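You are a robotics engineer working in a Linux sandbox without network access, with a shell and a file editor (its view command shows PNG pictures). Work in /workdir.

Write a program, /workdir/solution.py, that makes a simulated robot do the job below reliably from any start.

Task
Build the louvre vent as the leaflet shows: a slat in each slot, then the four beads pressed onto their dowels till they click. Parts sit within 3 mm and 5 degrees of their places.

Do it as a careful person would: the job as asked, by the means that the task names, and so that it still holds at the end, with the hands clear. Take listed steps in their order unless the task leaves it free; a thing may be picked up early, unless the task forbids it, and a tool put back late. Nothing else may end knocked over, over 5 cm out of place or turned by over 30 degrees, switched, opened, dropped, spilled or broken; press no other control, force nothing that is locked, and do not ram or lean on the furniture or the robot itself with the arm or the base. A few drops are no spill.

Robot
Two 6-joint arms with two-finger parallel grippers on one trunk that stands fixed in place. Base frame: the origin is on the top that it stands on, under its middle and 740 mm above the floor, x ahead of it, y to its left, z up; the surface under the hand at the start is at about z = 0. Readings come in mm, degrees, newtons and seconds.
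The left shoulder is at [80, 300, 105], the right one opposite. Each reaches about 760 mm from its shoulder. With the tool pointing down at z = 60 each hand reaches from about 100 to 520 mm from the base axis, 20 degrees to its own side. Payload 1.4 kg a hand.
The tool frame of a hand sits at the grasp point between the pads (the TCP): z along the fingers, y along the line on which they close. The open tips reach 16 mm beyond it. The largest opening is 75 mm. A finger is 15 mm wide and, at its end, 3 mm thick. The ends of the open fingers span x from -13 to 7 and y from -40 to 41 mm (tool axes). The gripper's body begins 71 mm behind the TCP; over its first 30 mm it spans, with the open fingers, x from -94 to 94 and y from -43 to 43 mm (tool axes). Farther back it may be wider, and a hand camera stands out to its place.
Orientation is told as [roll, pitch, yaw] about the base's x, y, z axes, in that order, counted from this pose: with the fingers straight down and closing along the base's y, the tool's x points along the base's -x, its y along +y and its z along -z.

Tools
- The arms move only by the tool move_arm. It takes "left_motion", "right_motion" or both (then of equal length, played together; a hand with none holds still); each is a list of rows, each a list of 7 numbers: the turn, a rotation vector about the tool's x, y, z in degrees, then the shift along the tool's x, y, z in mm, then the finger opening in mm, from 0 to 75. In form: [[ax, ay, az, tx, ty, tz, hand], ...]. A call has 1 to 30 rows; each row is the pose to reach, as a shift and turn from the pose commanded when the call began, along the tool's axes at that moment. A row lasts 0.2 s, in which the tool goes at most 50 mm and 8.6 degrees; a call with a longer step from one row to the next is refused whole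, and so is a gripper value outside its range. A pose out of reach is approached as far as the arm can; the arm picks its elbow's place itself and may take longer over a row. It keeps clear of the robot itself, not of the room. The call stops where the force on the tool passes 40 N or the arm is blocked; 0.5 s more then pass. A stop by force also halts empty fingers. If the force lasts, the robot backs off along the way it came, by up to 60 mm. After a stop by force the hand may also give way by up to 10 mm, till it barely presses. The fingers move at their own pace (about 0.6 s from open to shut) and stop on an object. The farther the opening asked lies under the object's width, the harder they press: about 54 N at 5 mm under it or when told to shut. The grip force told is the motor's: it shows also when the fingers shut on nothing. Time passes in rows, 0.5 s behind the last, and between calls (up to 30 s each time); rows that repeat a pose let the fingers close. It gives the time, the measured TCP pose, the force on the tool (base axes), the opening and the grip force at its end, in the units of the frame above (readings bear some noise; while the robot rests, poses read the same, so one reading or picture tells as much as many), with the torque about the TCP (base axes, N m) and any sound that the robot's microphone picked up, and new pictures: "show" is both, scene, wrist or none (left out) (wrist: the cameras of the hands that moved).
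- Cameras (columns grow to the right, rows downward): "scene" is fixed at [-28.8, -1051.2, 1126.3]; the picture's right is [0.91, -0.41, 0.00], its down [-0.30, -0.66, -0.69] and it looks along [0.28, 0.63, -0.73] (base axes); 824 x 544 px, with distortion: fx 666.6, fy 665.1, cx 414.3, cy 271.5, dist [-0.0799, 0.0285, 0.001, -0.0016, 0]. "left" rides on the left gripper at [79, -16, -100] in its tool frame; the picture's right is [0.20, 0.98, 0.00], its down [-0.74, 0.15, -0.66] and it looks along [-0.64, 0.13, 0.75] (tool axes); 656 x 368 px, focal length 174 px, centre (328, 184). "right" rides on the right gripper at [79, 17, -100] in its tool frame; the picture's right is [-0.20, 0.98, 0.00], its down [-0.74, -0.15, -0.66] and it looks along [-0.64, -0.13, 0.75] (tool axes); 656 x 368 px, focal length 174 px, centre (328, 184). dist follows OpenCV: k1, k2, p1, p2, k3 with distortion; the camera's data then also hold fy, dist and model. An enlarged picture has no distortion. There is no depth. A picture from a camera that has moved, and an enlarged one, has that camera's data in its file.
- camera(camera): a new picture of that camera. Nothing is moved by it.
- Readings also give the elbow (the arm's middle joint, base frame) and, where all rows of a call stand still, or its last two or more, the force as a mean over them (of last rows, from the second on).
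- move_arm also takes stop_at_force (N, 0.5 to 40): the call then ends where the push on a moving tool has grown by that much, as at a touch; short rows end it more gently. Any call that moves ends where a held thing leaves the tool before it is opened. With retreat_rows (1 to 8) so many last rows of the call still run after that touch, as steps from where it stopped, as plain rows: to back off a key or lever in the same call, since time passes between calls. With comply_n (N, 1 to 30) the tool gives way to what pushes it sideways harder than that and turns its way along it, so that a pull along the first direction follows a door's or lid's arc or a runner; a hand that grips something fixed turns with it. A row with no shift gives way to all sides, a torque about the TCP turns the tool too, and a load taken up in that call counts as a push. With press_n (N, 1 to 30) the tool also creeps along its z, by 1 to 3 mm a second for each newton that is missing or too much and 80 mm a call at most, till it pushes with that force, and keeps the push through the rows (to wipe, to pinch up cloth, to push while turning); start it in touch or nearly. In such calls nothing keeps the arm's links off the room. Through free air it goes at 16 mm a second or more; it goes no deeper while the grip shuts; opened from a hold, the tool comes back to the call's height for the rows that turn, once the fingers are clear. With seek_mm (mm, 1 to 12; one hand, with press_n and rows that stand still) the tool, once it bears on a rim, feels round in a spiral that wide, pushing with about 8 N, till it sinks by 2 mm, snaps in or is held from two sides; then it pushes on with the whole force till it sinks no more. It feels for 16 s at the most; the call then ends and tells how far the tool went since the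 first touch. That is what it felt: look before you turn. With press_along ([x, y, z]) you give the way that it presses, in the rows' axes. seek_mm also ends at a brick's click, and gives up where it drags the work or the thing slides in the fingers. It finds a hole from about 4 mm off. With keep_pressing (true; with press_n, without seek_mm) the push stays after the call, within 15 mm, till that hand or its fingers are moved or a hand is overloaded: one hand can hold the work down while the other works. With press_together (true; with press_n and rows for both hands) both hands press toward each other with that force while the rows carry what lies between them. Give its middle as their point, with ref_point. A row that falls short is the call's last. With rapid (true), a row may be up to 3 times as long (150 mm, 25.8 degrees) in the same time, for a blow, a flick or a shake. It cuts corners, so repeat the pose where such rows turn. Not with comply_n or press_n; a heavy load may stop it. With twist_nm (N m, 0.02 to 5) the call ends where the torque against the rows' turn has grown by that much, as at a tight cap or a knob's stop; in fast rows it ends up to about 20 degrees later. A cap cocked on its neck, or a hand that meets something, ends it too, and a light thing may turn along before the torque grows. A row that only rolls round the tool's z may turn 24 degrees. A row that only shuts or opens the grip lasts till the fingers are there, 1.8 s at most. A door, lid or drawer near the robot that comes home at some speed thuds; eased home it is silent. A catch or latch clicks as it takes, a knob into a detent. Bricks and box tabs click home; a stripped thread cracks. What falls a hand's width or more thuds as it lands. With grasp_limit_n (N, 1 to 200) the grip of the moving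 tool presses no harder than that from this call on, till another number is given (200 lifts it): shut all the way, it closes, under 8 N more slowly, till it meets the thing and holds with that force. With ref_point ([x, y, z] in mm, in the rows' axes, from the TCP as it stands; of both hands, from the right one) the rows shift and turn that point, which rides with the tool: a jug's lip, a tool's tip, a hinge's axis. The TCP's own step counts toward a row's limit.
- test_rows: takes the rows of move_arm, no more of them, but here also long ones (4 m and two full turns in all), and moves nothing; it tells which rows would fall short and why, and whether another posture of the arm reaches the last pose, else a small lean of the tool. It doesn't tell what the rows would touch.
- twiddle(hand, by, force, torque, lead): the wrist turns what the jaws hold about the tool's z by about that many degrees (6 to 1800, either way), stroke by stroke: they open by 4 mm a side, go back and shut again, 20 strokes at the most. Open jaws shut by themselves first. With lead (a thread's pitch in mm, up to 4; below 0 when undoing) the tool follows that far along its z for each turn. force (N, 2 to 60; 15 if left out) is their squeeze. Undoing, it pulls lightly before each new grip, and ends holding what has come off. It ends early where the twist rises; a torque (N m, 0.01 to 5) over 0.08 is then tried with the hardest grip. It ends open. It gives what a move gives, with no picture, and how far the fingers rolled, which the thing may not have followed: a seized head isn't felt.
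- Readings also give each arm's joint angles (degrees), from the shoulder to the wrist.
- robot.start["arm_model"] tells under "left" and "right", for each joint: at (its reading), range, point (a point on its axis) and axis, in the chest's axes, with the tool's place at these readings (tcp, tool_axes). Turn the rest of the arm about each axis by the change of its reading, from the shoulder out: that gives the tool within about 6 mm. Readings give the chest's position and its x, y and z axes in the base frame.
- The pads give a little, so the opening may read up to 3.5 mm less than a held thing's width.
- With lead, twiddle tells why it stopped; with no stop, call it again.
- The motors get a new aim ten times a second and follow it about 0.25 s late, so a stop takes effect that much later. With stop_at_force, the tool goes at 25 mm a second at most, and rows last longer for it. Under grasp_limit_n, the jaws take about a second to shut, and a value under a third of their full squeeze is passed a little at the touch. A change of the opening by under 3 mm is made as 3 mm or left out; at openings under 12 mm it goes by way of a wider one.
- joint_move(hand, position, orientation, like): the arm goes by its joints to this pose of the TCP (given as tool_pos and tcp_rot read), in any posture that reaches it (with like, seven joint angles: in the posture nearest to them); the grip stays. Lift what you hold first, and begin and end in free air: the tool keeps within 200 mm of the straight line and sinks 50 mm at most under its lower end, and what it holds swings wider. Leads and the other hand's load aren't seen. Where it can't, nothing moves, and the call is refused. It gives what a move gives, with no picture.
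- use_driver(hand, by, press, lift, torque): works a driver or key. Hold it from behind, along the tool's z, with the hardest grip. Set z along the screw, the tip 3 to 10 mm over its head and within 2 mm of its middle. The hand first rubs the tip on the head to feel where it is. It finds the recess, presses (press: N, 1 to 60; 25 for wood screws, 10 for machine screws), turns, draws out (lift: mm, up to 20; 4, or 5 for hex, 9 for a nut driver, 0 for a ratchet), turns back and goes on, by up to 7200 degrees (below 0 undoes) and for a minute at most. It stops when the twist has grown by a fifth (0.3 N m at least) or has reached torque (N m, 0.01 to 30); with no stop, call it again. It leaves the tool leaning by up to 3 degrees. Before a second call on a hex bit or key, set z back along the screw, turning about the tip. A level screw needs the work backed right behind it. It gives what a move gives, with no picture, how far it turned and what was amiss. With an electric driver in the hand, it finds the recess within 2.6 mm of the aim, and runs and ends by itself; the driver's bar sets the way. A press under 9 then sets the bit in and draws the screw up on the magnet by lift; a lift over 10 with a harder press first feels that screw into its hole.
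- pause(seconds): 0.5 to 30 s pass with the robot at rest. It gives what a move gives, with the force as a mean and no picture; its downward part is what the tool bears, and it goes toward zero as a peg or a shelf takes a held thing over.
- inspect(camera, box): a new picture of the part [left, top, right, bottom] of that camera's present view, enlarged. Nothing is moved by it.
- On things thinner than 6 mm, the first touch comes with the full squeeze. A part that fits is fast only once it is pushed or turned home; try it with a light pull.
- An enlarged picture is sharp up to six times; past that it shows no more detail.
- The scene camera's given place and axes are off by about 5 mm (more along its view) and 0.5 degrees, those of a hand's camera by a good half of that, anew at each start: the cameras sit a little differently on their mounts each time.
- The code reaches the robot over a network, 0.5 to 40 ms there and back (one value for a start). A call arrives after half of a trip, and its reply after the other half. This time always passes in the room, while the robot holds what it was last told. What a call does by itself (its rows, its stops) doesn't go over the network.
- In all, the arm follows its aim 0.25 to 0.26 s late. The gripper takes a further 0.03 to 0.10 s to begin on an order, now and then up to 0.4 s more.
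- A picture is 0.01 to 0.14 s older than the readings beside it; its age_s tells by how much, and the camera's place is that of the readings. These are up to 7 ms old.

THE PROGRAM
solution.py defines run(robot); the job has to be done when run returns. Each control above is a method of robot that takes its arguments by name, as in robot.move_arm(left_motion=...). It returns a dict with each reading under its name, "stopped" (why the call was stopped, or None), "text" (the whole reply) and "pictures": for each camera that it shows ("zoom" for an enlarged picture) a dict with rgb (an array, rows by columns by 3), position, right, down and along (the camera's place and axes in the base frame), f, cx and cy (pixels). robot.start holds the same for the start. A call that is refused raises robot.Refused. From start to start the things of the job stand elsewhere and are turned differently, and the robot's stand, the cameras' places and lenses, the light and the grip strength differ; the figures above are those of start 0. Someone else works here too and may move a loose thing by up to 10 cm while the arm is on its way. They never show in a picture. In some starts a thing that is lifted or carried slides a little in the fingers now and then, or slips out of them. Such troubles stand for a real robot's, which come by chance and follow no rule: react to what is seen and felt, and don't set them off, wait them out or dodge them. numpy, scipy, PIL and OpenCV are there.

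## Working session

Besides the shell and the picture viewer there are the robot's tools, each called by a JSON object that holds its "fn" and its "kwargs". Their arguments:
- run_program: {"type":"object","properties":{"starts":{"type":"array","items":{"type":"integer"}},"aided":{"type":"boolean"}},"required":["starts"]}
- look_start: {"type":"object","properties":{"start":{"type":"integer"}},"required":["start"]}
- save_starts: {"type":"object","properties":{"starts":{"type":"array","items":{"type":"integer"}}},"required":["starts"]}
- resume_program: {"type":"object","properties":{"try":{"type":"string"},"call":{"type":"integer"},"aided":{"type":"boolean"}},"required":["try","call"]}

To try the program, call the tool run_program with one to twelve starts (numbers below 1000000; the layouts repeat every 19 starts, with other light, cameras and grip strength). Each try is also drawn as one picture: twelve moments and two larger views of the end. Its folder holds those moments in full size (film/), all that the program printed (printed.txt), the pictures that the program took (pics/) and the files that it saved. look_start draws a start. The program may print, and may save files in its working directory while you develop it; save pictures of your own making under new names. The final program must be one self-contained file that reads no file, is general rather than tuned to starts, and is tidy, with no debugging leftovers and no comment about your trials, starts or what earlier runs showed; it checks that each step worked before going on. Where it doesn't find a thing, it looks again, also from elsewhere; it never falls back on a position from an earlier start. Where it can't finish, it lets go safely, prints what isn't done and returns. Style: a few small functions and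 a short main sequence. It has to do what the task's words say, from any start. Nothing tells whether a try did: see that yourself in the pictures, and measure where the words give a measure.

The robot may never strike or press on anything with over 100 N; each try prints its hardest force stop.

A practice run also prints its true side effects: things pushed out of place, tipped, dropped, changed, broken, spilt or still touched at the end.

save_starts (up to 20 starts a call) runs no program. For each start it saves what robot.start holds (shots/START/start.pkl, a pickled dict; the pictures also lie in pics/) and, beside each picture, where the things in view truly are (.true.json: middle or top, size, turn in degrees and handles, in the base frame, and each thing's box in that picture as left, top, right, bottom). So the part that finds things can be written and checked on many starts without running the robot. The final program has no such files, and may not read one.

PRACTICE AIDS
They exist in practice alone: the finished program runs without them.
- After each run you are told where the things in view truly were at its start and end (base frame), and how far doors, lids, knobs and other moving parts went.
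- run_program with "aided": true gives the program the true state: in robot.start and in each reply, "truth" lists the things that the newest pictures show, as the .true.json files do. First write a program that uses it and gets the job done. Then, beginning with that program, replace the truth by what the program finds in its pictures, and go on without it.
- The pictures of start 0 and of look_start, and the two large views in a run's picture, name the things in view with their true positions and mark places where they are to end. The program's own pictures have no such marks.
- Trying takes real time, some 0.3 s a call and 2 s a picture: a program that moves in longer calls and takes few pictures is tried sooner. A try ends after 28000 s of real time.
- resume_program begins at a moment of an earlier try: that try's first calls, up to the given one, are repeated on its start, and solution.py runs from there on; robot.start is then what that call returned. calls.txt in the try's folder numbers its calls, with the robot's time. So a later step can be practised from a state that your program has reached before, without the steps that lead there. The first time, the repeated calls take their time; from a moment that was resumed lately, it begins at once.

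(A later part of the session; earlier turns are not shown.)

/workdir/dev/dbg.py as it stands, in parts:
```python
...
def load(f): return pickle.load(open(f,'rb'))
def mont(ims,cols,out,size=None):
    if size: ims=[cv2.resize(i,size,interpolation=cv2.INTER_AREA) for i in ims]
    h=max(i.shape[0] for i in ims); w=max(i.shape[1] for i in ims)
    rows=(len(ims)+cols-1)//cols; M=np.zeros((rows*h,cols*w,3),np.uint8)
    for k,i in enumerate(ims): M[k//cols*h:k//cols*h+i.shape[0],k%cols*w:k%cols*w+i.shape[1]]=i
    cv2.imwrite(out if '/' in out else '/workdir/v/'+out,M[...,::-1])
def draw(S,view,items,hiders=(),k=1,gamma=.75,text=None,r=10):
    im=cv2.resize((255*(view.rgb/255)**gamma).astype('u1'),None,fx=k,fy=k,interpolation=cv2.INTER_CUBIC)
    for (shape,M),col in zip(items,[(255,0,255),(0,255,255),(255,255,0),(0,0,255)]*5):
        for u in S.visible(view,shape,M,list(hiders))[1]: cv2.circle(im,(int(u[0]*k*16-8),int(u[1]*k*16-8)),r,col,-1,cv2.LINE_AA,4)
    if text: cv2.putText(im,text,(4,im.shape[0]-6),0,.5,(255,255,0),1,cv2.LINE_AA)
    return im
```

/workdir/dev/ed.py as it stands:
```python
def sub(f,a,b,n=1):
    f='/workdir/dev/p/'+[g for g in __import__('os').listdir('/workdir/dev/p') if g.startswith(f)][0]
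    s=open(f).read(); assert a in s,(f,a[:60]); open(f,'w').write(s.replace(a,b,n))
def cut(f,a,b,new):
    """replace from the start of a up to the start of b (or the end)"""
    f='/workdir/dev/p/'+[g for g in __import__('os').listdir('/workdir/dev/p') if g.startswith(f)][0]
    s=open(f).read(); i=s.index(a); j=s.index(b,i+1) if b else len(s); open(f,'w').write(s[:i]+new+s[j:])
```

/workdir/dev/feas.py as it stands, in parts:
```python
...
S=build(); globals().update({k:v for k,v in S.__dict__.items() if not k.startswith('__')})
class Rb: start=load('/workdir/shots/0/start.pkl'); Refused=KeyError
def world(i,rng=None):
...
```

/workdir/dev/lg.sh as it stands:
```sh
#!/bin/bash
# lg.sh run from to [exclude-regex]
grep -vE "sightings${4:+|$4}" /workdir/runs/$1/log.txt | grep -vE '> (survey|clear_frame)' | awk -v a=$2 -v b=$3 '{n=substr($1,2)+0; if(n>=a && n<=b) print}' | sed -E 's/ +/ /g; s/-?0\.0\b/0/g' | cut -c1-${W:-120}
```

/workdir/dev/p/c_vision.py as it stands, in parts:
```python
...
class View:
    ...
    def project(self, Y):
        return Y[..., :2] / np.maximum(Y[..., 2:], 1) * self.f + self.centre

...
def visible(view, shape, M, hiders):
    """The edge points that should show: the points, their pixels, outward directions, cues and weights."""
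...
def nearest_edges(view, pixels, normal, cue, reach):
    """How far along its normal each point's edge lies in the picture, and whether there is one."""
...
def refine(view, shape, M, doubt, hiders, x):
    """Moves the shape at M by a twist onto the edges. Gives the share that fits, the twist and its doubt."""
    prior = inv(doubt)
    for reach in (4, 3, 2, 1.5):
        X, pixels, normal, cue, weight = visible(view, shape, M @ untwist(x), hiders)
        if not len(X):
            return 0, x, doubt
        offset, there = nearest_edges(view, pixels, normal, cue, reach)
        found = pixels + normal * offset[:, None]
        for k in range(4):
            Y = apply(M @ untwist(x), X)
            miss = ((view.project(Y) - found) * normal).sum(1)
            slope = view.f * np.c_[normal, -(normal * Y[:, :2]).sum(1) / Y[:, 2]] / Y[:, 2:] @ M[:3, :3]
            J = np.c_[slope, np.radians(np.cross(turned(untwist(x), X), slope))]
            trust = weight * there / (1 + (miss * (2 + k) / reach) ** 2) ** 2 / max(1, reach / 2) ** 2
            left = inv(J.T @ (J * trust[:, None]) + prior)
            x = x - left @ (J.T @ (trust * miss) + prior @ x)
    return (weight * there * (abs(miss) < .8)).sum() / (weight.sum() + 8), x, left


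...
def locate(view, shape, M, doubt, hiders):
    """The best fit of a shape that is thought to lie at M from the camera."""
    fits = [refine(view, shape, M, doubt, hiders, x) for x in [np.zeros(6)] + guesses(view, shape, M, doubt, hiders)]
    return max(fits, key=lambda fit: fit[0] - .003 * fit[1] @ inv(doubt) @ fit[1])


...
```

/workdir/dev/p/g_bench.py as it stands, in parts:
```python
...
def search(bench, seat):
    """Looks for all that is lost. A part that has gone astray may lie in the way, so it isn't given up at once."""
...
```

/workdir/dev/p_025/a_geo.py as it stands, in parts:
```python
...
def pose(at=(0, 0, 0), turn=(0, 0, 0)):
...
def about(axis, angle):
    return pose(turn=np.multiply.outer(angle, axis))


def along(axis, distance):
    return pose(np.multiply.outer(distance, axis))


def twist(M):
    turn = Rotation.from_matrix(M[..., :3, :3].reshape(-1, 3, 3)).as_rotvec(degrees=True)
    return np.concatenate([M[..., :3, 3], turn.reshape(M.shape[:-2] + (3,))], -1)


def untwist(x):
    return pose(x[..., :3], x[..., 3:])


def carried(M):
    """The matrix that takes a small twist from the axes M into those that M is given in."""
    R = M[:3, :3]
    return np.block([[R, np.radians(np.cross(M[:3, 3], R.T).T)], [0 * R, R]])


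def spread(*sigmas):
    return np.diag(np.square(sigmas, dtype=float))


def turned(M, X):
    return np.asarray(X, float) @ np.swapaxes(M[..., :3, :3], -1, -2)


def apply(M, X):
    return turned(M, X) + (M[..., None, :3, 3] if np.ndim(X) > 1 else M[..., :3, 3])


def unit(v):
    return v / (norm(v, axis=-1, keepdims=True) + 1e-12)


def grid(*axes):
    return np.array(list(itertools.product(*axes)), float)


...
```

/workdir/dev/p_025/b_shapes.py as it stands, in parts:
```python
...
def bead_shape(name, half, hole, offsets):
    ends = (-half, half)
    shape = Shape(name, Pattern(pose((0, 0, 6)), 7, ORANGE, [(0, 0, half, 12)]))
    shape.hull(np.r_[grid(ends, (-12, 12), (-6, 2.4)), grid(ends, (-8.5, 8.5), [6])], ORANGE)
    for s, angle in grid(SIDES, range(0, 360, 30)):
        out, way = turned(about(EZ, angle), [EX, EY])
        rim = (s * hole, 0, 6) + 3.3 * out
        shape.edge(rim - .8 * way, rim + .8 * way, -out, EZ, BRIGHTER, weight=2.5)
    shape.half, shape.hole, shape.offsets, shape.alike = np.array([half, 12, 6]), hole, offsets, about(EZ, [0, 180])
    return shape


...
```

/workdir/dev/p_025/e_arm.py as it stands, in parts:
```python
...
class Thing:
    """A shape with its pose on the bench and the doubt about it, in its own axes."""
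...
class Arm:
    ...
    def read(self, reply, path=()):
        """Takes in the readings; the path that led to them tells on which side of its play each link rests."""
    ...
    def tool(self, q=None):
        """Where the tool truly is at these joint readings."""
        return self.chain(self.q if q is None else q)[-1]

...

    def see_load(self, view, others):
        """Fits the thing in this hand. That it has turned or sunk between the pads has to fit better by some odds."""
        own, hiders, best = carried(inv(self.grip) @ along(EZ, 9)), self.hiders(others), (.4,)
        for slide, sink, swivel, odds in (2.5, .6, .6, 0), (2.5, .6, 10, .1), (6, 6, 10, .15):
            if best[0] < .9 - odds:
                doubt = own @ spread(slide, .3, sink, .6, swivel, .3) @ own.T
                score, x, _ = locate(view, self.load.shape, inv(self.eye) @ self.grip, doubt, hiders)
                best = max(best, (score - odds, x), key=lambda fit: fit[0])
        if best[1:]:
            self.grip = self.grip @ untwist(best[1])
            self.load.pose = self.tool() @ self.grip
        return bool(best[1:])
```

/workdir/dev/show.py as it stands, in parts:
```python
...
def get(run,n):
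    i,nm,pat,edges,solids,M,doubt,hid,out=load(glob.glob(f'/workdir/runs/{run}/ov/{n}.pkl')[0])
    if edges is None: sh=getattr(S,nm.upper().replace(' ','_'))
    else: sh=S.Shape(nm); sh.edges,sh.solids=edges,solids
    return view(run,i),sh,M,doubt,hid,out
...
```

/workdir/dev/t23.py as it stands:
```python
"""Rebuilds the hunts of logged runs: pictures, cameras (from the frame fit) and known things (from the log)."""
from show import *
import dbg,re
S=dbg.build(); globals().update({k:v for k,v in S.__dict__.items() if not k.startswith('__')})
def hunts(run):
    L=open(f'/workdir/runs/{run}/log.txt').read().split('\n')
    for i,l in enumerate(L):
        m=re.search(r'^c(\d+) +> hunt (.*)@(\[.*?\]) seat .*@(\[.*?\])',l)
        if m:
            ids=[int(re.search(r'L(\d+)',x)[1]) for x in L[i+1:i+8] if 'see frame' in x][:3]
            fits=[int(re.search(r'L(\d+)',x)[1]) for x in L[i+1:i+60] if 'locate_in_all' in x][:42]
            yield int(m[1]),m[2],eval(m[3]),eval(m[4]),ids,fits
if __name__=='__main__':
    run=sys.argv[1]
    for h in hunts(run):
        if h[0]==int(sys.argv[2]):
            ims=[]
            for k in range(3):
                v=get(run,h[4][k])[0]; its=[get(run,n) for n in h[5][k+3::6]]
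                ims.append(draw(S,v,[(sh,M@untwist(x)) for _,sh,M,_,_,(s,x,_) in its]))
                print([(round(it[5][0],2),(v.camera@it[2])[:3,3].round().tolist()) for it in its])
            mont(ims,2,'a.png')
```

View /workdir/v/a.png

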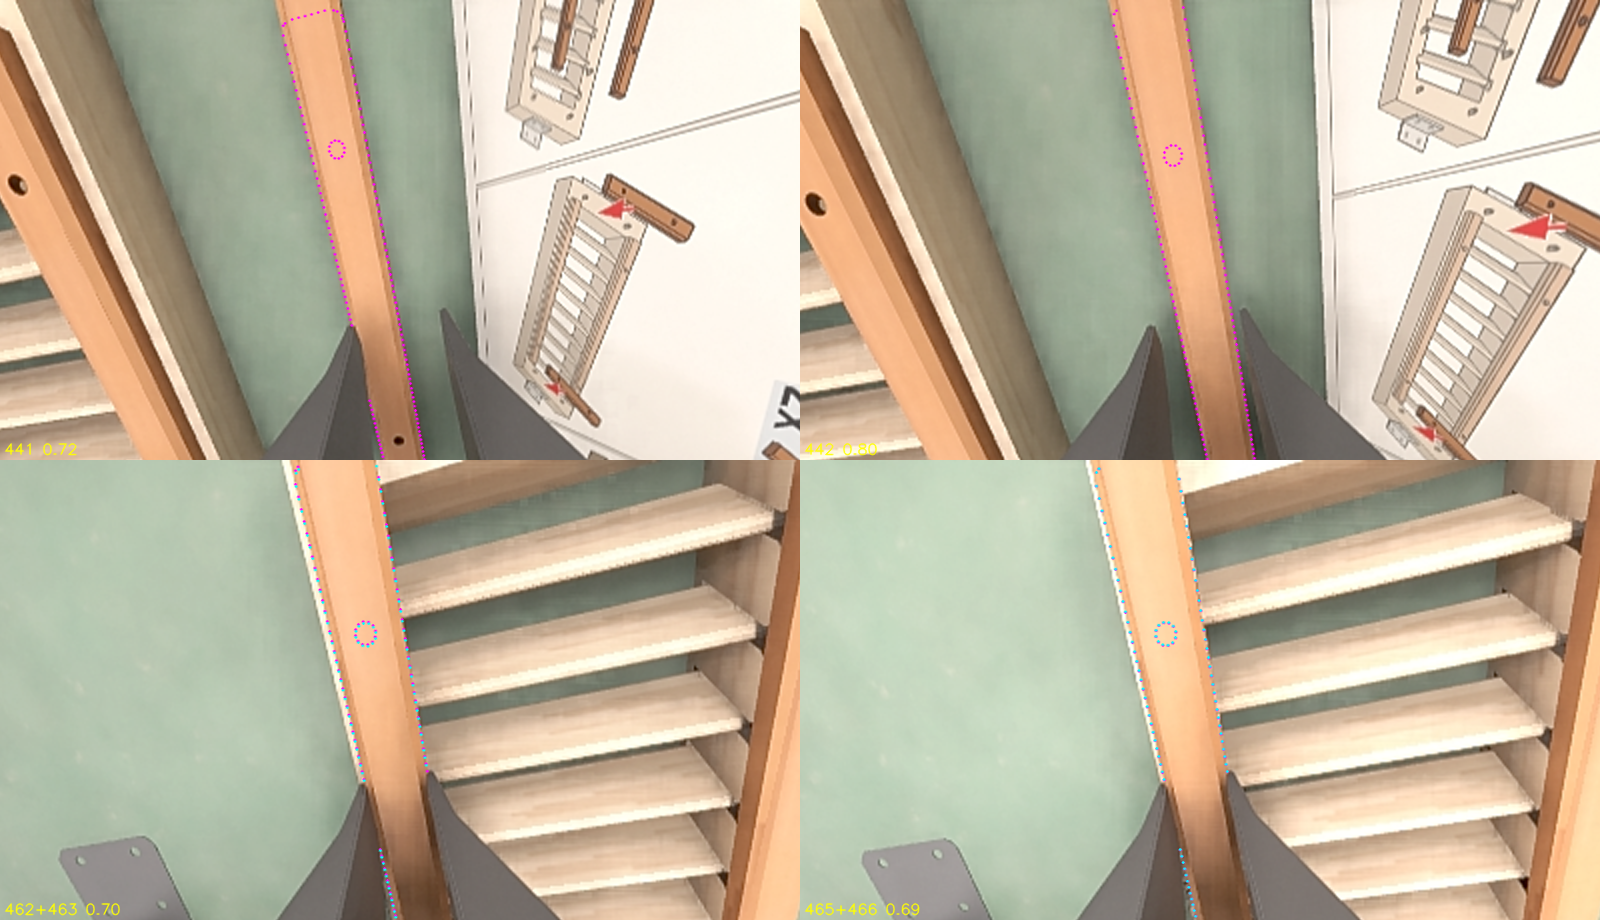

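```bash
cd /workdir/dev; cat > t25.py <<'E'
import os; os.environ['OMP_NUM_THREADS']='1'
from t23 import *
cv2.setNumThreads(1)
def shares(v,sh,M,hid):
    X,pixels,normal,cue,weight=visible(v,sh,M,hid)
    if not len(X): return 0,0,0,0
    off,there=nearest_edges(v,pixels,normal,cue,1.5); ok=there*(abs(off)<.8)
    Y=apply(M,X); out=[]
    for ax in (0,1):
        d=v.project(Y+.1*M[:3,ax])-v.project(Y); w=weight*((unit(d)*normal).sum(1))**2; out+=[(w*ok).sum()/(w.sum()+1),w.sum()]
    return out
R=[]
for run in sys.argv[1:]:
    L=open(f'/workdir/runs/{run}/log.txt').read().split('\n'); ctx=''; last={}
    for l in L:
        m=re.search(r'> (take|offer|hand_over|drive_home|hunt)',l)
        if m: ctx=m[1]
        m=re.search(r'L(\d+) p(\d+) (see|see_load) (long bead|short bead|holder|slat) (\d\.\d+)',l)
        if m:
            key=(m[2],m[3],m[4])
            if key in last: continue
            last[key]=1
            v,sh,M,doubt,hid,(s,x,_)=get(run,m[1]); R.append((run,int(m[1]),ctx,m[3],m[4],s,*shares(v,sh,M@untwist(x),hid)))
pickle.dump(R,open(f'/tmp/sh_{sys.argv[1]}.pkl','wb'))
E
cd ../runs; A=$(ls -d 026* | head -6); B=$(ls -d 026* | tail -6); cd ../dev; (python3 t25.py $A & python3 t25.py $B; wait); cat > /tmp/t.py <<'E'
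import pickle,glob,collections,numpy as np
R=[r for f in glob.glob('/tmp/sh_*.pkl') for r in pickle.load(open(f,'rb'))]
G=collections.defaultdict(list)
for r in R: G[r[2:5]].append(r)
for k,g in sorted(G.items()):
    a=np.array([r[5:] for r in g]); q=lambda c: np.quantile(a[:,c],[0,.03,.1,.5]).round(2).tolist()
    print(k,len(g),'s',q(0),'x',q(1),'wx',np.quantile(a[:,2],[0,.5]).round().tolist(),[(r[0][-2:],r[1],round(float(r[6]),2)) for r in sorted(g,key=lambda r:r[6])[:3]])
E
python3 /tmp/t.py
```

```text
('drive_home', 'see', 'long bead') 48 s [0.51, 0.57, 0.61, 0.86] x [0.59, 0.6, 0.66, 0.88] wx [17.0, 34.0] [('57', 341, 0.59), ('56', 978, 0.59), ('57', 344, 0.61)]
('drive_home', 'see', 'short bead') 48 s [0.58, 0.66, 0.72, 0.81] x [0.35, 0.59, 0.62, 0.86] wx [12.0, 38.0] [('64', 474, 0.35), ('56', 1024, 0.58), ('56', 1000, 0.59)]
('drive_home', 'see', 'slat') 108 s [0.85, 0.86, 0.86, 0.87] x [0.0, 0.0, 0.0, 0.0] wx [0.0, 0.0] [('70', 376, 0.0), ('70', 348, 0.0), ('63', 568, 0.0)]
('hand_over', 'see', 'long bead') 2 s [0.74, 0.74, 0.75, 0.77] x [0.68, 0.68, 0.68, 0.68] wx [47.0, 49.0] [('62', 667, 0.68), ('62', 668, 0.69)]
('hand_over', 'see', 'slat') 98 s [0.64, 0.72, 0.78, 0.86] x [0.35, 0.59, 0.71, 0.86] wx [5.0, 9.0] [('57', 146, 0.35), ('62', 383, 0.5), ('57', 145, 0.57)]
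('hand_over', 'see_load', 'long bead') 2 s [0.63, 0.63, 0.65, 0.72] x [0.0, 0.02, 0.06, 0.32] wx [0.0, 26.0] [('62', 666, 0.0), ('62', 669, 0.65)]
('hand_over', 'see_load', 'slat') 98 s [0.44, 0.56, 0.65, 0.87] x [0.35, 0.64, 0.73, 0.91] wx [1.0, 11.0] [('57', 150, 0.35), ('57', 246, 0.36), ('57', 155, 0.63)]
('offer', 'see_load', 'long bead') 177 s [0.51, 0.53, 0.67, 0.79] x [0.0, 0.0, 0.0, 0.71] wx [9.0, 12.0] [('62', 500, 0.0), ('62', 457, 0.0), ('62', 562, 0.0)]
('offer', 'see_load', 'short bead') 121 s [0.5, 0.58, 0.62, 0.8] x [0.36, 0.42, 0.51, 0.79] wx [33.0, 58.0] [('64', 478, 0.36), ('60', 411, 0.38), ('64', 451, 0.39)]
('offer', 'see_load', 'slat') 112 s [0.38, 0.8, 0.81, 0.85] x [0.32, 0.7, 0.82, 0.91] wx [8.0, 11.0] [('66', 299, 0.32), ('57', 158, 0.69), ('56', 754, 0.69)]
('take', 'see', 'holder') 216 s [0.79, 0.88, 0.91, 0.95] x [0.83, 0.88, 0.9, 0.94] wx [65.0, 111.0] [('58', 685, 0.83), ('59', 117, 0.84), ('59', 132, 0.87)]
('take', 'see', 'long bead') 57 s [0.41, 0.78, 0.88, 0.94] x [0.0, 0.0, 0.49, 0.88] wx [0.0, 15.0] [('62', 663, 0.0), ('62', 442, 0.0), ('62', 441, 0.0)]
('take', 'see', 'short bead') 48 s [0.84, 0.85, 0.88, 0.92] x [0.67, 0.7, 0.84, 0.91] wx [25.0, 50.0] [('58', 812, 0.67), ('58', 811, 0.68), ('64', 448, 0.73)]
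('take', 'see', 'slat') 2 s [0.88, 0.88, 0.88, 0.9] x [0.89, 0.89, 0.89, 0.89] wx [8.0, 9.0] [('57', 244, 0.89), ('57', 243, 0.89)]
('take', 'see_load', 'long bead') 27 s [0.49, 0.69, 0.79, 0.9] x [0.0, 0.0, 0.51, 0.89] wx [0.0, 13.0] [('62', 443, 0.0), ('62', 664, 0.0), ('60', 382, 0.41)]
('take', 'see_load', 'short bead') 24 s [0.86, 0.88, 0.9, 0.93] x [0.81, 0.82, 0.84, 0.96] wx [33.0, 58.0] [('60', 432, 0.81), ('58', 813, 0.82), ('70', 497, 0.83)]
('take', 'see_load', 'slat') 108 s [0.66, 0.78, 0.84, 0.89] x [0.35, 0.89, 0.91, 0.92] wx [1.0, 11.0] [('57', 245, 0.35), ('58', 697, 0.89), ('63', 581, 0.89)]
```

```bash
cd /workdir/dev; cat > /tmp/e.py <<'E'
from ed import *
sub('c','''    """Moves the shape at M by a twist onto the edges. Gives the share that fits, the twist and its doubt."""''','''    """Moves the shape at M by a twist onto the edges. Gives the share that fits, the twist and its doubt.
    A bar's long edges fit wherever it lies along them, so the share is cut if its ends and holes don't fit too."""''')
sub('c','''    return (weight * there * (abs(miss) < .8)).sum() / (weight.sum() + 8), x, left
''','''    fits, crosswise = there * (abs(miss) < .8), weight * unit(slope)[:, 0] ** 2
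    return weight @ fits / (weight.sum() + 8) * min(1, 3 * (crosswise @ fits + 1) / (crosswise.sum() + 1)), x, left
''')
E
PYTHONPATH=.:$PYTHONPATH python3 /tmp/e.py; cat > lq.sh <<'E'
#!/bin/bash
W=${W:-130} /workdir/dev/lg.sh $1 $2 $3 "locate_in_all" | awk '/see_load/{printf "%s:%s ", $2,($6 ~ /^[0-9]/)?$6:$7; next} /see frame/{printf "F%s ", $6; next} {print}' | cut -c1-190
E
chmod +x lq.sh; ./lq.sh 026_start57 195 345; K=2 C="(130,0,530,230)" python3 show.py 026_start62 662 663 664 p179
```

```text
c195 L130 p52 see slat 0.90 -0.2 -0.2 -0.5 0 -0.5 0
L131:0.52 L132:0.69 L133:0.82 c204 > offer right seat slat@[336, -149, 20] t767
L134:0.81 F0.98 c207 = misfit [[0.7,0.7],[-2.0,-2.5],[0.9,1.2]]
c207 > slot_in right seat slat@[336, -149, 20] t795
F0.97 c209 = misfit [[-1.2,-1.2],[-0.6,-0.3],[-0.1,-0.5]]
F0.97 c211 = misfit [[-0.7,-0.7],[-0.1,0],[-0.3,-0.4]]
F0.96 c213 = misfit [[0,0],[-0.8,-0.7],[0.5,0.8]]
c224 = misfit [[0,0],[3.7,1.7],[1.7,1.7]]
c228 = misfit [[-2.1,-2.1],[2.0,1.3],[2.1,1.6]]
c232 !! TROUBLE offer the slat didn't go in
c232 PRINT Trying again: the slat didn't go in
L139:0.39 L140:0.56 L141:0.38 c234 > hand_over right seat slat@[336, -149, 20] t872
c234 = plan_meeting [360, 0, 210, 90, 0, 0] [-1, 0, 21, 0, -10, 0]
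L142:0.47 L143:0.47 L144:0.49 c240 L145 p60 see slat 0.72 3.2 -1.4 -0.2 -0.5 0.4 2.0
c242 L146 p61 see slat 0.67 0 -0.4 0.1 0 0.1 0
L147:0.56 L148:0.60 L149:0.59 c251 > hand_over left seat slat@[336, -149, 20] t968
c251 = plan_meeting [360, 50, 210, 90, 0, 0] [0, 0, 21, 0, 180, 0]
L150:0.60 L151:0.60 L152:0.70 c256 L153 p64 see slat 0.79 -5.8 0 -1.5 -2.8 0.6 1.4
c258 L154 p65 see slat 0.73 0.5 0.4 0.5 0.2 0.2 0.5
L155:0.44 L156:0.50 L157:0.52 c267 > offer right seat slat@[336, -149, 20] t1056
L158:0.49 L159:0.88 F0.98 c269 = misfit [[-1.5,-4.2],[-1.1,-1.2],[13.3,-11.5]]
c269 > slot_in right seat slat@[336, -149, 20] t1075
F0.89 c271 = misfit [[-1.2,-1.2],[-0.3,-0.7],[0.6,0.2]]
F0.94 c273 = misfit [[-1.9,-1.9],[0,-0.1],[0,-0.6]]
F0.93 c275 = misfit [[-0.2,-0.2],[-0.2,0.1],[0.4,0.4]]
c286 = misfit [[0,0],[0.1,0.7],[-0.5,-0.5]]
c291 > drive_home slat@[336, -154, 28] seat slat@[336, -149, 20] 0 t1130
F0.94 c293 L165 p71 see slat 0.86 0 0.4 -1.0 2.1 0.2 0
c293 = misfit [[-0.1,-0.1],[1.0,1.0],[1.2,0.8]]
c293 > fill seat slat@[336, -115, 20] t1138
c293 > take seat slat@[336, -115, 20] t1138
c293 = plan_pick left holder@[364, 233, 0] slat@[363, 191, 28] [0, 0, 21, 0, 180, 0]
c297 L166 p72 see holder 0.95 0.2 1.6 -0.4 0.4 0 0.1
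c297 = plan_pick left holder@[364, 234, 0] slat@[363, 191, 28] [0, 0, 21, 0, 180, 0]
c299 L167 p73 see holder 0.96 -0.3 -1.3 -0.6 -0.1 0 -0.1
c304 STOP stopped in row 4 (left hand): the held thing left the tool; the commanded pose is now the measured one
c304 !! TROUBLE take the slat slipped out of the fingers
c304 PRINT Trying again: the slat slipped out of the fingers
c304 > hunt slat@[362, 191, 66] [362, 191, 66, 0, 0, -2] [336, -115, 20, 35, 0, 0] t1177
F0.81 F0.00 F0.76 c311 > take seat slat@[336, -115, 20] t1226
c311 = plan_pick left slat@[367, 189, 28] slat@[367, 189, 28] [1, 0, 21, 0, -170, 0]
c313 L243 p77 see slat 0.88 -0.4 -0.3 0 1.2 -0.1 0.2
c313 = plan_pick left slat@[366, 188, 28] slat@[366, 188, 28] [20, 0, 21, 0, 180, 0]
c316 L244 p78 see slat 0.92 -1.0 1.1 -0.1 0 0.2 0.1
L245:0.91 c323 > hand_over left seat slat@[336, -115, 20] t1276
c323 = plan_meeting [300, 0, 210, -90, 0, 0] [-15, 0, 21, 0, 0, 0]
L246:0.86 c329 L247 p81 see slat 0.86 -0.7 -0.2 1.0 2.6 -0.5 0
c331 L248 p82 see slat 0.85 -0.2 -0.8 -0.1 0.1 -0.1 -0.2
L249:0.85 c342 > offer right seat slat@[336, -115, 20] t1387
L250:0.86 F0.98 c345 = misfit [[-0.1,-0.1],[-1.1,-1.4],[0.6,0.4]]
c345 > slot_in right seat slat@[336, -115, 20] t1411
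```

View /workdir/v/a.png

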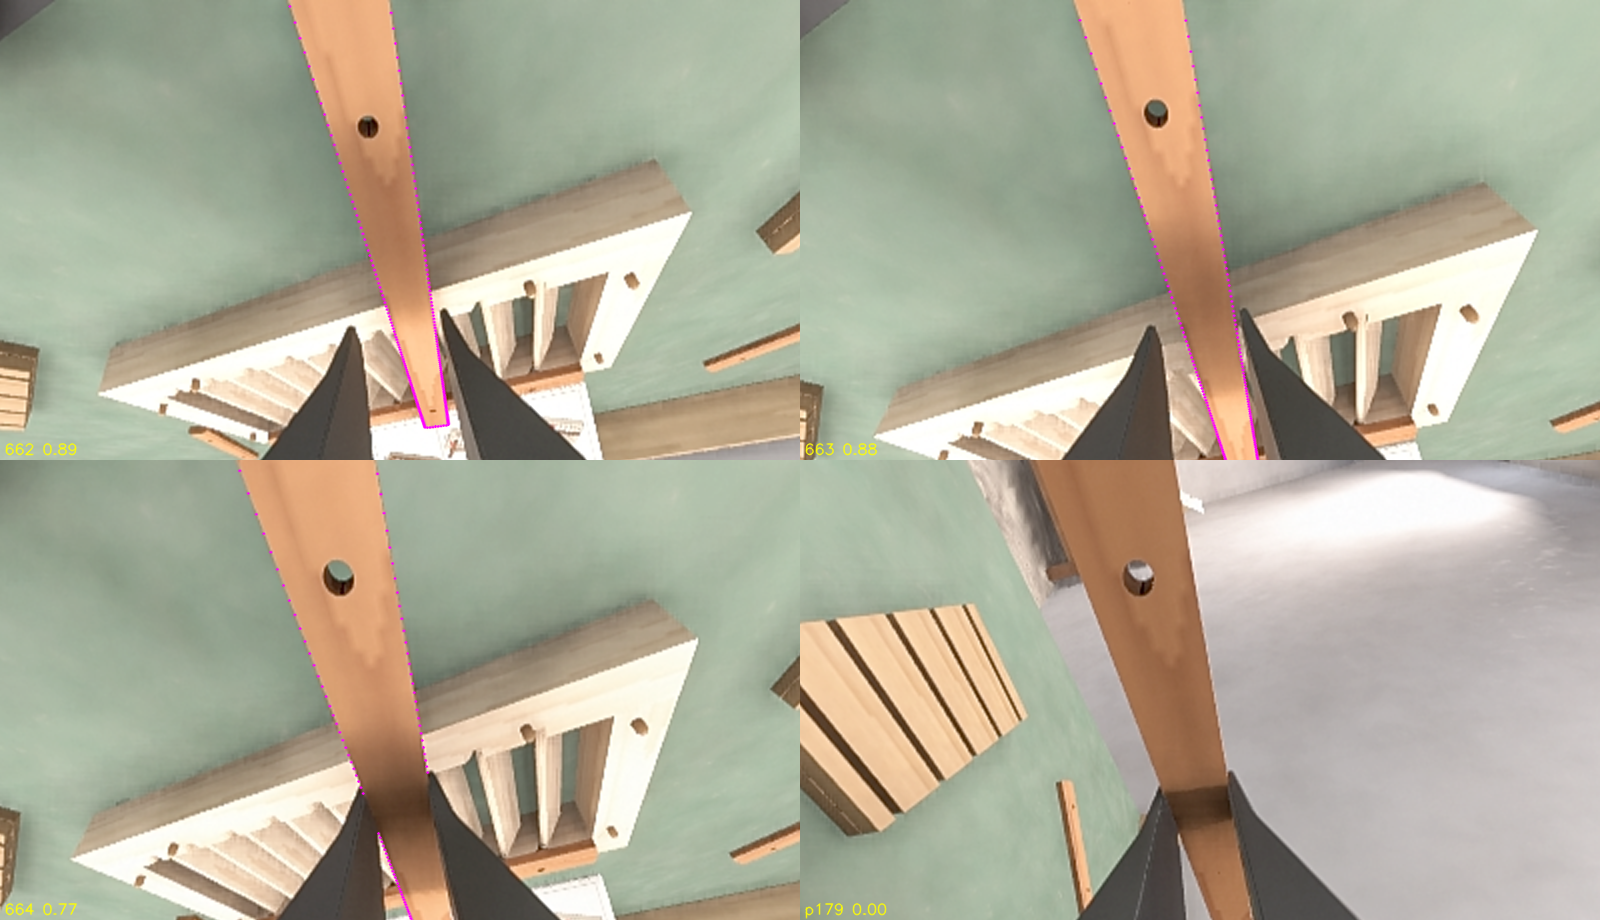

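```bash
cd /workdir/dev; K=1.5 C="(150,0,500,230)" python3 show.py 026_start57 134 139+140 142+144 145 146 147+148 150+152 155+157 158+159;  ./lq.sh 026_start66 405 470 | head -50
```

```text
L293:0.89 c411 > offer right seat slat@[344, 43, 20] t1662
L294:0.85 F0.95 c413 = misfit [[-0.8,-0.8],[-0.7,-0.7],[-0.7,-0.8]]
c413 > slot_in right seat slat@[344, 43, 20] t1677
F0.91 c415 = misfit [[-0.4,-0.4],[-1.4,-1.7],[-1.2,-1.8]]
F0.90 c417 = misfit [[0.6,0.6],[-0.1,0.6],[-0.3,0]]
F0.89 c419 = misfit [[-1.2,-1.2],[0.3,0.4],[0.2,0.1]]
c430 F right [ 0.6 -10. 17.4]
c430 = misfit [[-5.2,-5.3],[0.8,1.8],[6.8,4.3]]
c434 = misfit [[-2.6,-2.6],[1.6,1.9],[3.9,2.8]]
c438 !! TROUBLE offer the slat didn't go in
c438 PRINT Trying again: the slat didn't go in
L299:0.38 L300:0.81 L301:0.77 c440 > hand_over right seat slat@[344, 43, 20] t1735
c440 = plan_meeting [360, -50, 210, 0, -127, 127] [-15, 0, 21, 0, 0, -180]
L302:0.85 c446 L303 p112 see slat 0.68 0.1 0.2 0.3 0.7 0.2 -0.1
c448 L304 p113 see slat 0.64 0.3 -0.3 0.2 0.2 0 0.1
L305:0.62 L306:0.87 c459 > hand_over left seat slat@[344, 43, 20] t1857
c459 = plan_meeting [300, 0, 210, 90, 0, 0] [-15, 0, 21, 180, 0, 0]
L307:0.84 c465 L308 p116 see slat 0.89 4.9 -1.6 0.9 -1.9 -0.1 -0.1
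c467 L309 p117 see slat 0.86 0.1 0.3 0.7 0.1 0 0.1
```

View /workdir/v/a.png

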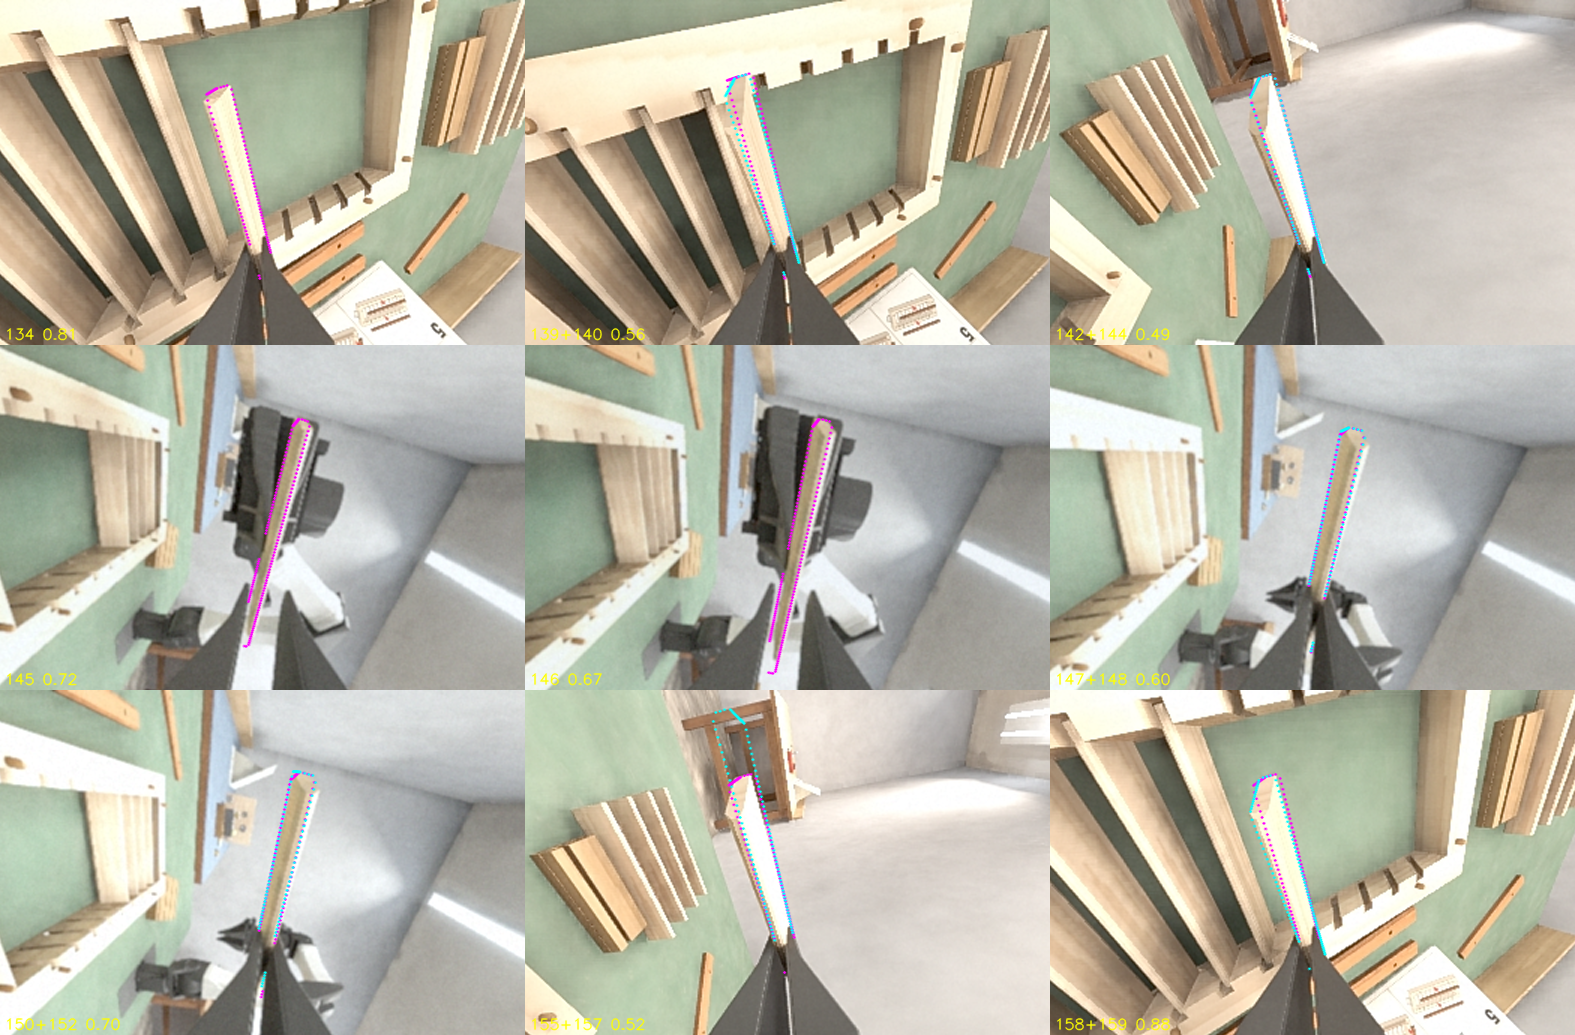

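```bash
cd /workdir/dev; cat > /tmp/e.py <<'E'
from ed import *
cut('e','    def see_load(',None,'''    def see_load(self, view, others):
        """Fits the thing in this hand. That it has turned or sunk between the pads has to fit better by some odds."""
        hiders, best = self.hiders(others), (.4,)
        small_moves = [(0, 2.5, .6, .6, 0), (0, 2.5, .6, 10, .1), (0, 6, 6, 10, .15)]
        for turn, slide, sink, swivel, odds in small_moves + [(turn, 6, 5, 4, .17) for turn in (-10, 10, -20, 20, -30, 30)]:
            if best[0] < .9 - 1.2 * odds:
                grip = pose(9 * EZ, turn * EY) @ along(EZ, -9) @ self.grip
                own = carried(inv(grip) @ along(EZ, 9))
                doubt = own @ spread(slide, .3, sink, .6, swivel, .3) @ own.T
                score, x, _ = locate(view, self.load.shape, inv(self.eye) @ grip, doubt, hiders)
                best = max(best, (score - odds, grip @ untwist(x)), key=lambda fit: fit[0])
        if best[1:]:
            self.grip, self.load.pose = best[1], self.tool() @ best[1]
        return bool(best[1:])
''')
sub('b','''    for s, angle in grid(SIDES, range(0, 360, 30)):
        out, way = turned(about(EZ, angle), [EX, EY])
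        rim = (s * hole, 0, 6) + 3.3 * out''','''    for x, z, angle in grid((-hole, hole), (-6, 6), range(0, 360, 30)):
        out, way = turned(about(EZ, angle), [EX, EY])
        rim = (x, 0, z) + 3.3 * out''')
E
PYTHONPATH=.:$PYTHONPATH python3 /tmp/e.py; grep -n "\.hole" p/*.py; cat > t26.py <<'E'
import os; os.environ['OMP_NUM_THREADS']='1'
from t23 import *
cv2.setNumThreads(1)
class Rb: start=load('/workdir/shots/0/start.pkl')
def redo(run,n,side):
    v,sh,M,doubt,hid,(s,x,_)=get(run,n); a=Arm(Rb,side,1 if side=='left' else -1); a.grip=g=a.eye@M; a.load=Thing(getattr(S,sh.name.upper().replace(' ','_'))); a.hiders=lambda o:hid
    L=[]; loc=S.locate
    def l(*k): r=loc(*k); L.append(round(float(r[0]),2)); return r
    S.locate=l; t=time.time(); ok=a.see_load(v,[]); S.locate=loc; print(run,n,ok,L,twist(inv(g)@a.grip).round(1),f'{time.time()-t:.1f}s')
    return draw(S,v,[(a.load.shape,inv(a.eye)@a.grip)],hid,k=1.5,r=8)[0:345,225:750]
ims=[redo('026_start57',n,s) for n,s in ((139,'right'),(142,'right'),(147,'left'),(150,'left'),(155,'right'))]+[redo('026_start66',n,s) for n,s in((299,'right'),(305,'left'))]+[redo('026_start62',n,s) for n,s in((664,'right'),(445,'right'))]
mont(ims,3,'a.png')
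E
python3 t26.py
```

```text
p/b_shapes.py:99:    shape.half, shape.hole, shape.offsets, shape.alike = np.array([half, 12, 6]), hole, offsets, about(EZ, [0, 180])
026_start57 139 True [0.37, 0.55, 0.81, 0.25, 0.61, 0.25, 0.81, 0.27, 0.32] [-3.3  0.2 -1.2  0.4 17.7  0.3] 1.3s
026_start57 142 True [0.46, 0.47, 0.49, 0.49, 0.49, 0.35, 0.65, 0.32, 0.28] [-6.8  0.1 -3.1 -0.  14.1 -0.1] 1.3s
026_start57 147 True [0.53, 0.55, 0.57, 0.47, 0.8, 0.43, 0.84, 0.35, 0.57] [ 0.7  0.   5.7 -0.5 11.5 -0.1] 1.2s
026_start57 150 True [0.6, 0.61, 0.61, 0.42, 0.84, 0.47, 0.86, 0.39, 0.52] [ 1.4  0.   7.7 -0.6 11.3 -0. ] 1.1s
026_start57 155 True [0.44, 0.48, 0.55, 0.53, 0.66, 0.49, 0.87] [ 0.6  0.2  1.   0.4 12.2 -0.1] 0.8s
026_start66 299 True [0.37, 0.82] [  0.1  -0.1  -1.2   0.1 -15.5   0.1] 0.2s
026_start66 305 True [0.62, 0.87] [ 1.5  0.1  1.1 -0.2 -5.2 -0.1] 0.2s
026_start62 664 True [0.83] [-0.  -0.1 -0.   0.3 -0.4  0.4] 0.1s
026_start62 445 False [0.18, 0.16, 0.2, 0.19, 0.21, 0.06, 0.1, 0.08, 0.08] [ 0.  0.  0. -0.  0. -0.] 1.3s
```

View /workdir/v/a.png

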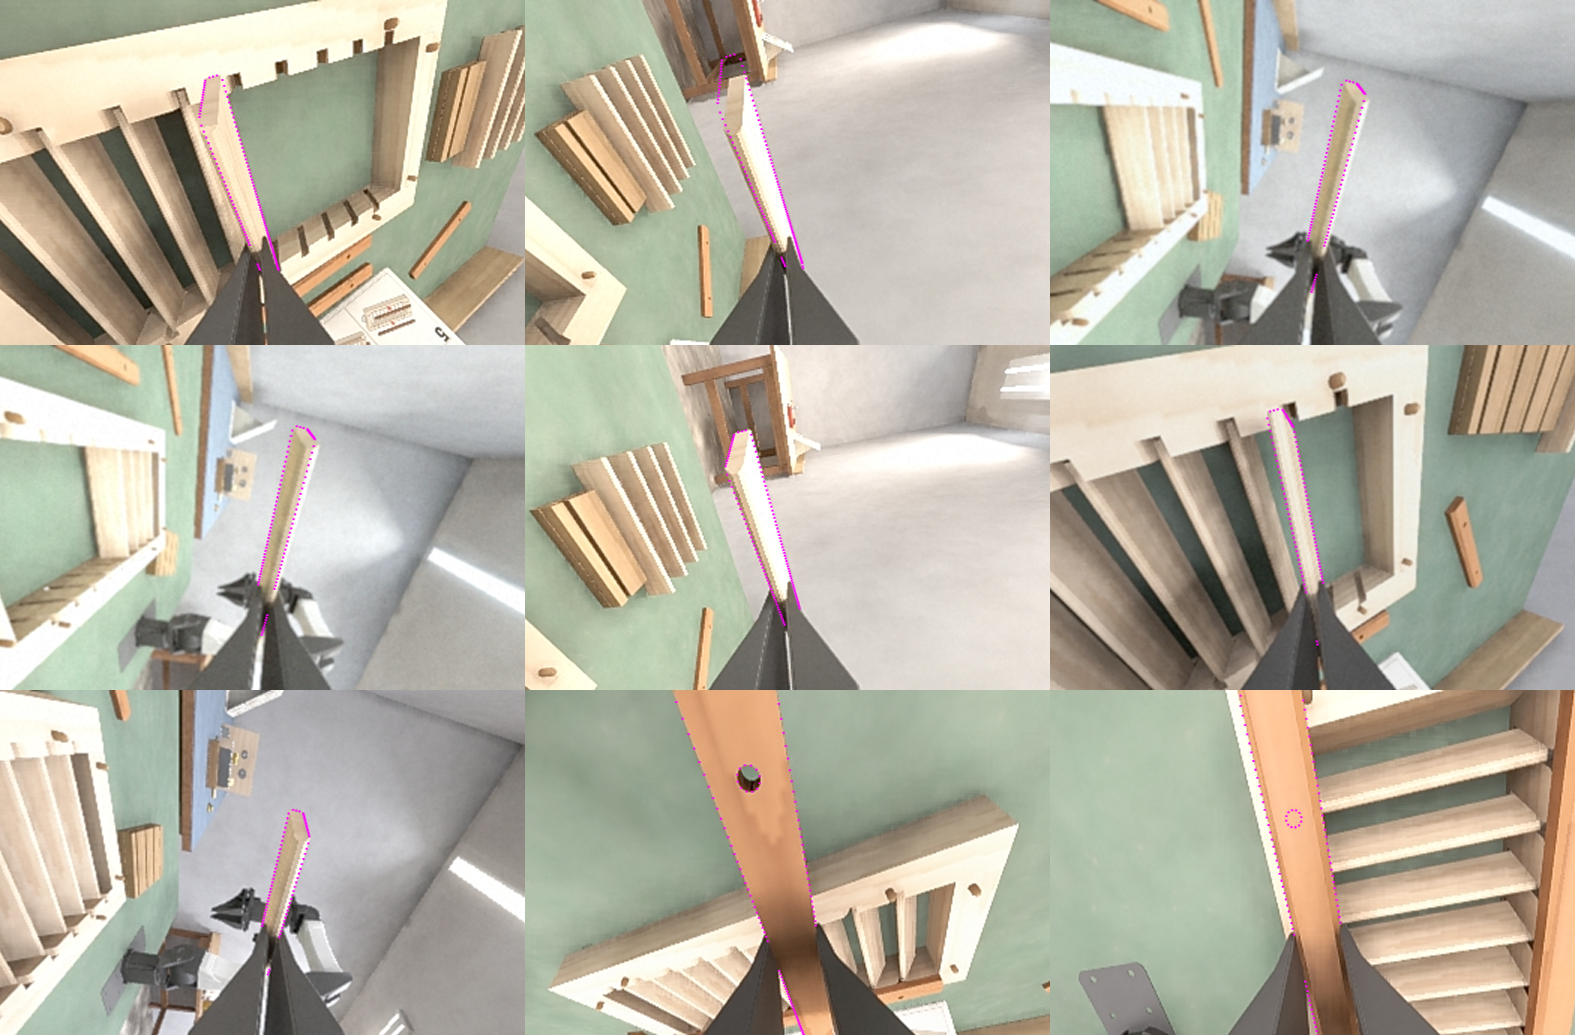

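```bash
cd /workdir/dev; sed -i 's/shape.half, shape.hole, shape.offsets, shape.alike = np.array(\[half, 12, 6\]), hole, offsets,/shape.half, shape.offsets, shape.alike = np.array([half, 12, 6]), offsets,/' p/b_shapes.py; ./lq.sh 026_start56 492 640 | grep -v misfit | head -70; echo; ./lq.sh 026_start66 605 670 | grep -v misfit | head -40
```

```text
c495 > drive_home slat@[297, 35, 27] seat slat@[297, 40, 20] 0 t2046
F0.80 c497 L775 p130 see slat 0.87 0 0.5 -0.6 2.7 0.2 0
c497 > fill seat long bead@[373, -98, 46] t2054
c497 > take seat long bead@[373, -98, 46] t2054
c497 = plan_pick right long bead@[448, -140, 6] long bead@[448, -140, 6] [-45, 0, 21, -179, 0, 16]
c500 L776 p131 see long bead 0.41 -0.7 -24.9 0 -0.1 0 -0.6
c500 !! TROUBLE take the long bead is not where it was
c500 PRINT Trying again: the long bead is not where it was
c500 > hunt long bead@[448, -140, 6] [448, -140, 6, 0, 0, -91] [373, -98, 46, 0, 0, 90] t2070
F0.87 F0.85 F0.96 c507 > take seat long bead@[373, -98, 46] t2119
c507 = plan_pick right long bead@[496, -99, 6] long bead@[496, -99, 6] [-65, 0, 12, 180, 0, 0]
c510 L852 p135 see long bead 0.88 0.6 -1.2 2.3 0.2 -0.1 -0.1
c510 = plan_pick right long bead@[494, -100, 6] long bead@[494, -100, 6] [-45, 0, 21, -179, 0, 16]
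c513 L853 p136 see long bead 0.87 -0.5 1.0 0 0.1 0 0
L854:0.87 c519 > offer right seat long bead@[373, -98, 46] t2164
c521 > peg_on right seat long bead@[373, -98, 46] t2172
c557 > drive_home long bead@[373, -97, 50] seat long bead@[373, -98, 46] 0 t2257
F0.85 c559 L875 p145 see long bead 0.84 0.1 -0.3 -0.9 0.4 0.1 0.1
c559 > press [373, -98, 53, 0, 0, 90] 1 25 t2267
F0.79 c564 STOP stopped in row 14 (right hand): the force on the tool changed by as much as was asked; the commanded pose now 
c564 TXT heard: snap
F0.86 c567 L878 p147 see long bead 0.72 0.4 -0.3 -2.0 0.3 0.1 0.2
c567 > fill seat long bead@[220, -98, 46] t2290
c567 > take seat long bead@[220, -98, 46] t2290
c567 !! TROUBLE plan_pick no long bead can be reached
c567 > push long bead@[424, -52, 6] t2291
c567 = plan_push 26.57 left [429, 131, 15, 156, 90, 0] [-1.4,-47.0,0]
F0.76 c577 F left [-0.2 16.4 8. ]
c578 PRINT Trying again: the long bead can't be gripped where it is
c578 > hunt long bead@[423, -89, 6] [423, -89, 6, 12, -13, -91] [220, -98, 46, 0, 0, 90] t2335
F0.84 F0.83 F0.92 c588 > take seat long bead@[220, -98, 46] t2399
c588 = plan_pick left long bead@[429, -67, 6] long bead@[429, -67, 6] [-62, 0, 36, 0, -160, 0]
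c593 L955 p152 see long bead 0.88 -1.5 1.6 2.6 0.1 0.1 0
c593 = plan_pick left long bead@[429, -66, 7] long bead@[429, -66, 7] [-43, 0, 29, 0, -160, 0]
c596 L956 p153 see long bead 0.87 -1.0 -0.2 0.5 0.1 0 0
L957:0.81 c605 > offer left seat long bead@[220, -98, 46] t2463
c607 > peg_on left seat long bead@[220, -98, 46] t2472
c633 > drive_home long bead@[220, -98, 51] seat long bead@[220, -98, 46] 1 t2537
F0.75 c635 L978 p161 see long bead 0.61 -0.4 -0.7 -1.0 0 0.1 0
c635 > press [220, -98, 53, 0, 0, 90] 1 25 t2545
F0.73 c640 STOP stopped in row 16 (left hand): the force on the tool changed by as much as was asked; the commanded pose now l
c640 TXT heard: snap

F0.88 c605 L351 p145 see long bead 0.87 0.2 -0.1 -1.6 -0.3 0 -0.1
c605 > fill seat long bead@[269, -62, 46] t2346
c605 > take seat long bead@[269, -62, 46] t2346
c605 = plan_pick right long bead@[547, -121, 6] long bead@[547, -121, 6] [-43, 0, 29, -177, 0, 31]
c608 L352 p146 see long bead 0.94 4.4 -2.6 2.0 0.3 -0.2 -0.3
c608 = plan_pick right long bead@[543, -125, 6] long bead@[543, -125, 6] [-43, 0, 29, -177, 0, 31]
c611 L353 p147 see long bead 0.94 -1.7 0 0.9 0.1 0.1 0.3
c618 STOP stopped in row 5 (right hand): the held thing left the tool; the commanded pose is now the measured one
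c618 !! TROUBLE take the long bead slipped out of the fingers
c618 PRINT Trying again: the long bead slipped out of the fingers
c618 > hunt long bead@[541, -124, 59] [541, -124, 59, 0, 0, -90] [269, -62, 46, 0, 0, 90] t2381
F0.86 F0.89 F0.95 c625 > take seat long bead@[269, -62, 46] t2418
c625 = plan_pick right long bead@[545, -123, 8] long bead@[545, -123, 8] [-43, 0, 29, -177, 0, 31]
c628 L429 p151 see long bead 0.91 3.2 1.2 -1.3 0.3 0.7 0.4
c628 = plan_pick right long bead@[546, -125, 7] long bead@[546, -125, 7] [-39, 0, 38, -174, 0, 47]
c631 L430 p152 see long bead 0.94 0.9 0.7 0.4 0.2 0.1 -0.1
L431:0.89 c637 > offer right seat long bead@[269, -62, 46] t2462
c639 > peg_on right seat long bead@[269, -62, 46] t2473
c660 > drive_home long bead@[269, -63, 50] seat long bead@[269, -62, 46] 1 t2531
F0.90 c662 L442 p158 see long bead 0.92 -0.5 -0.7 -1.0 0.1 -0.2 -0.1
c662 > press [269, -62, 53, 0, 0, 90] 1 25 t2541
F0.87 c668 STOP stopped in row 14 (right hand): the force on the tool changed by as much as was asked; the commanded pose now 
c668 TXT heard: snap
```

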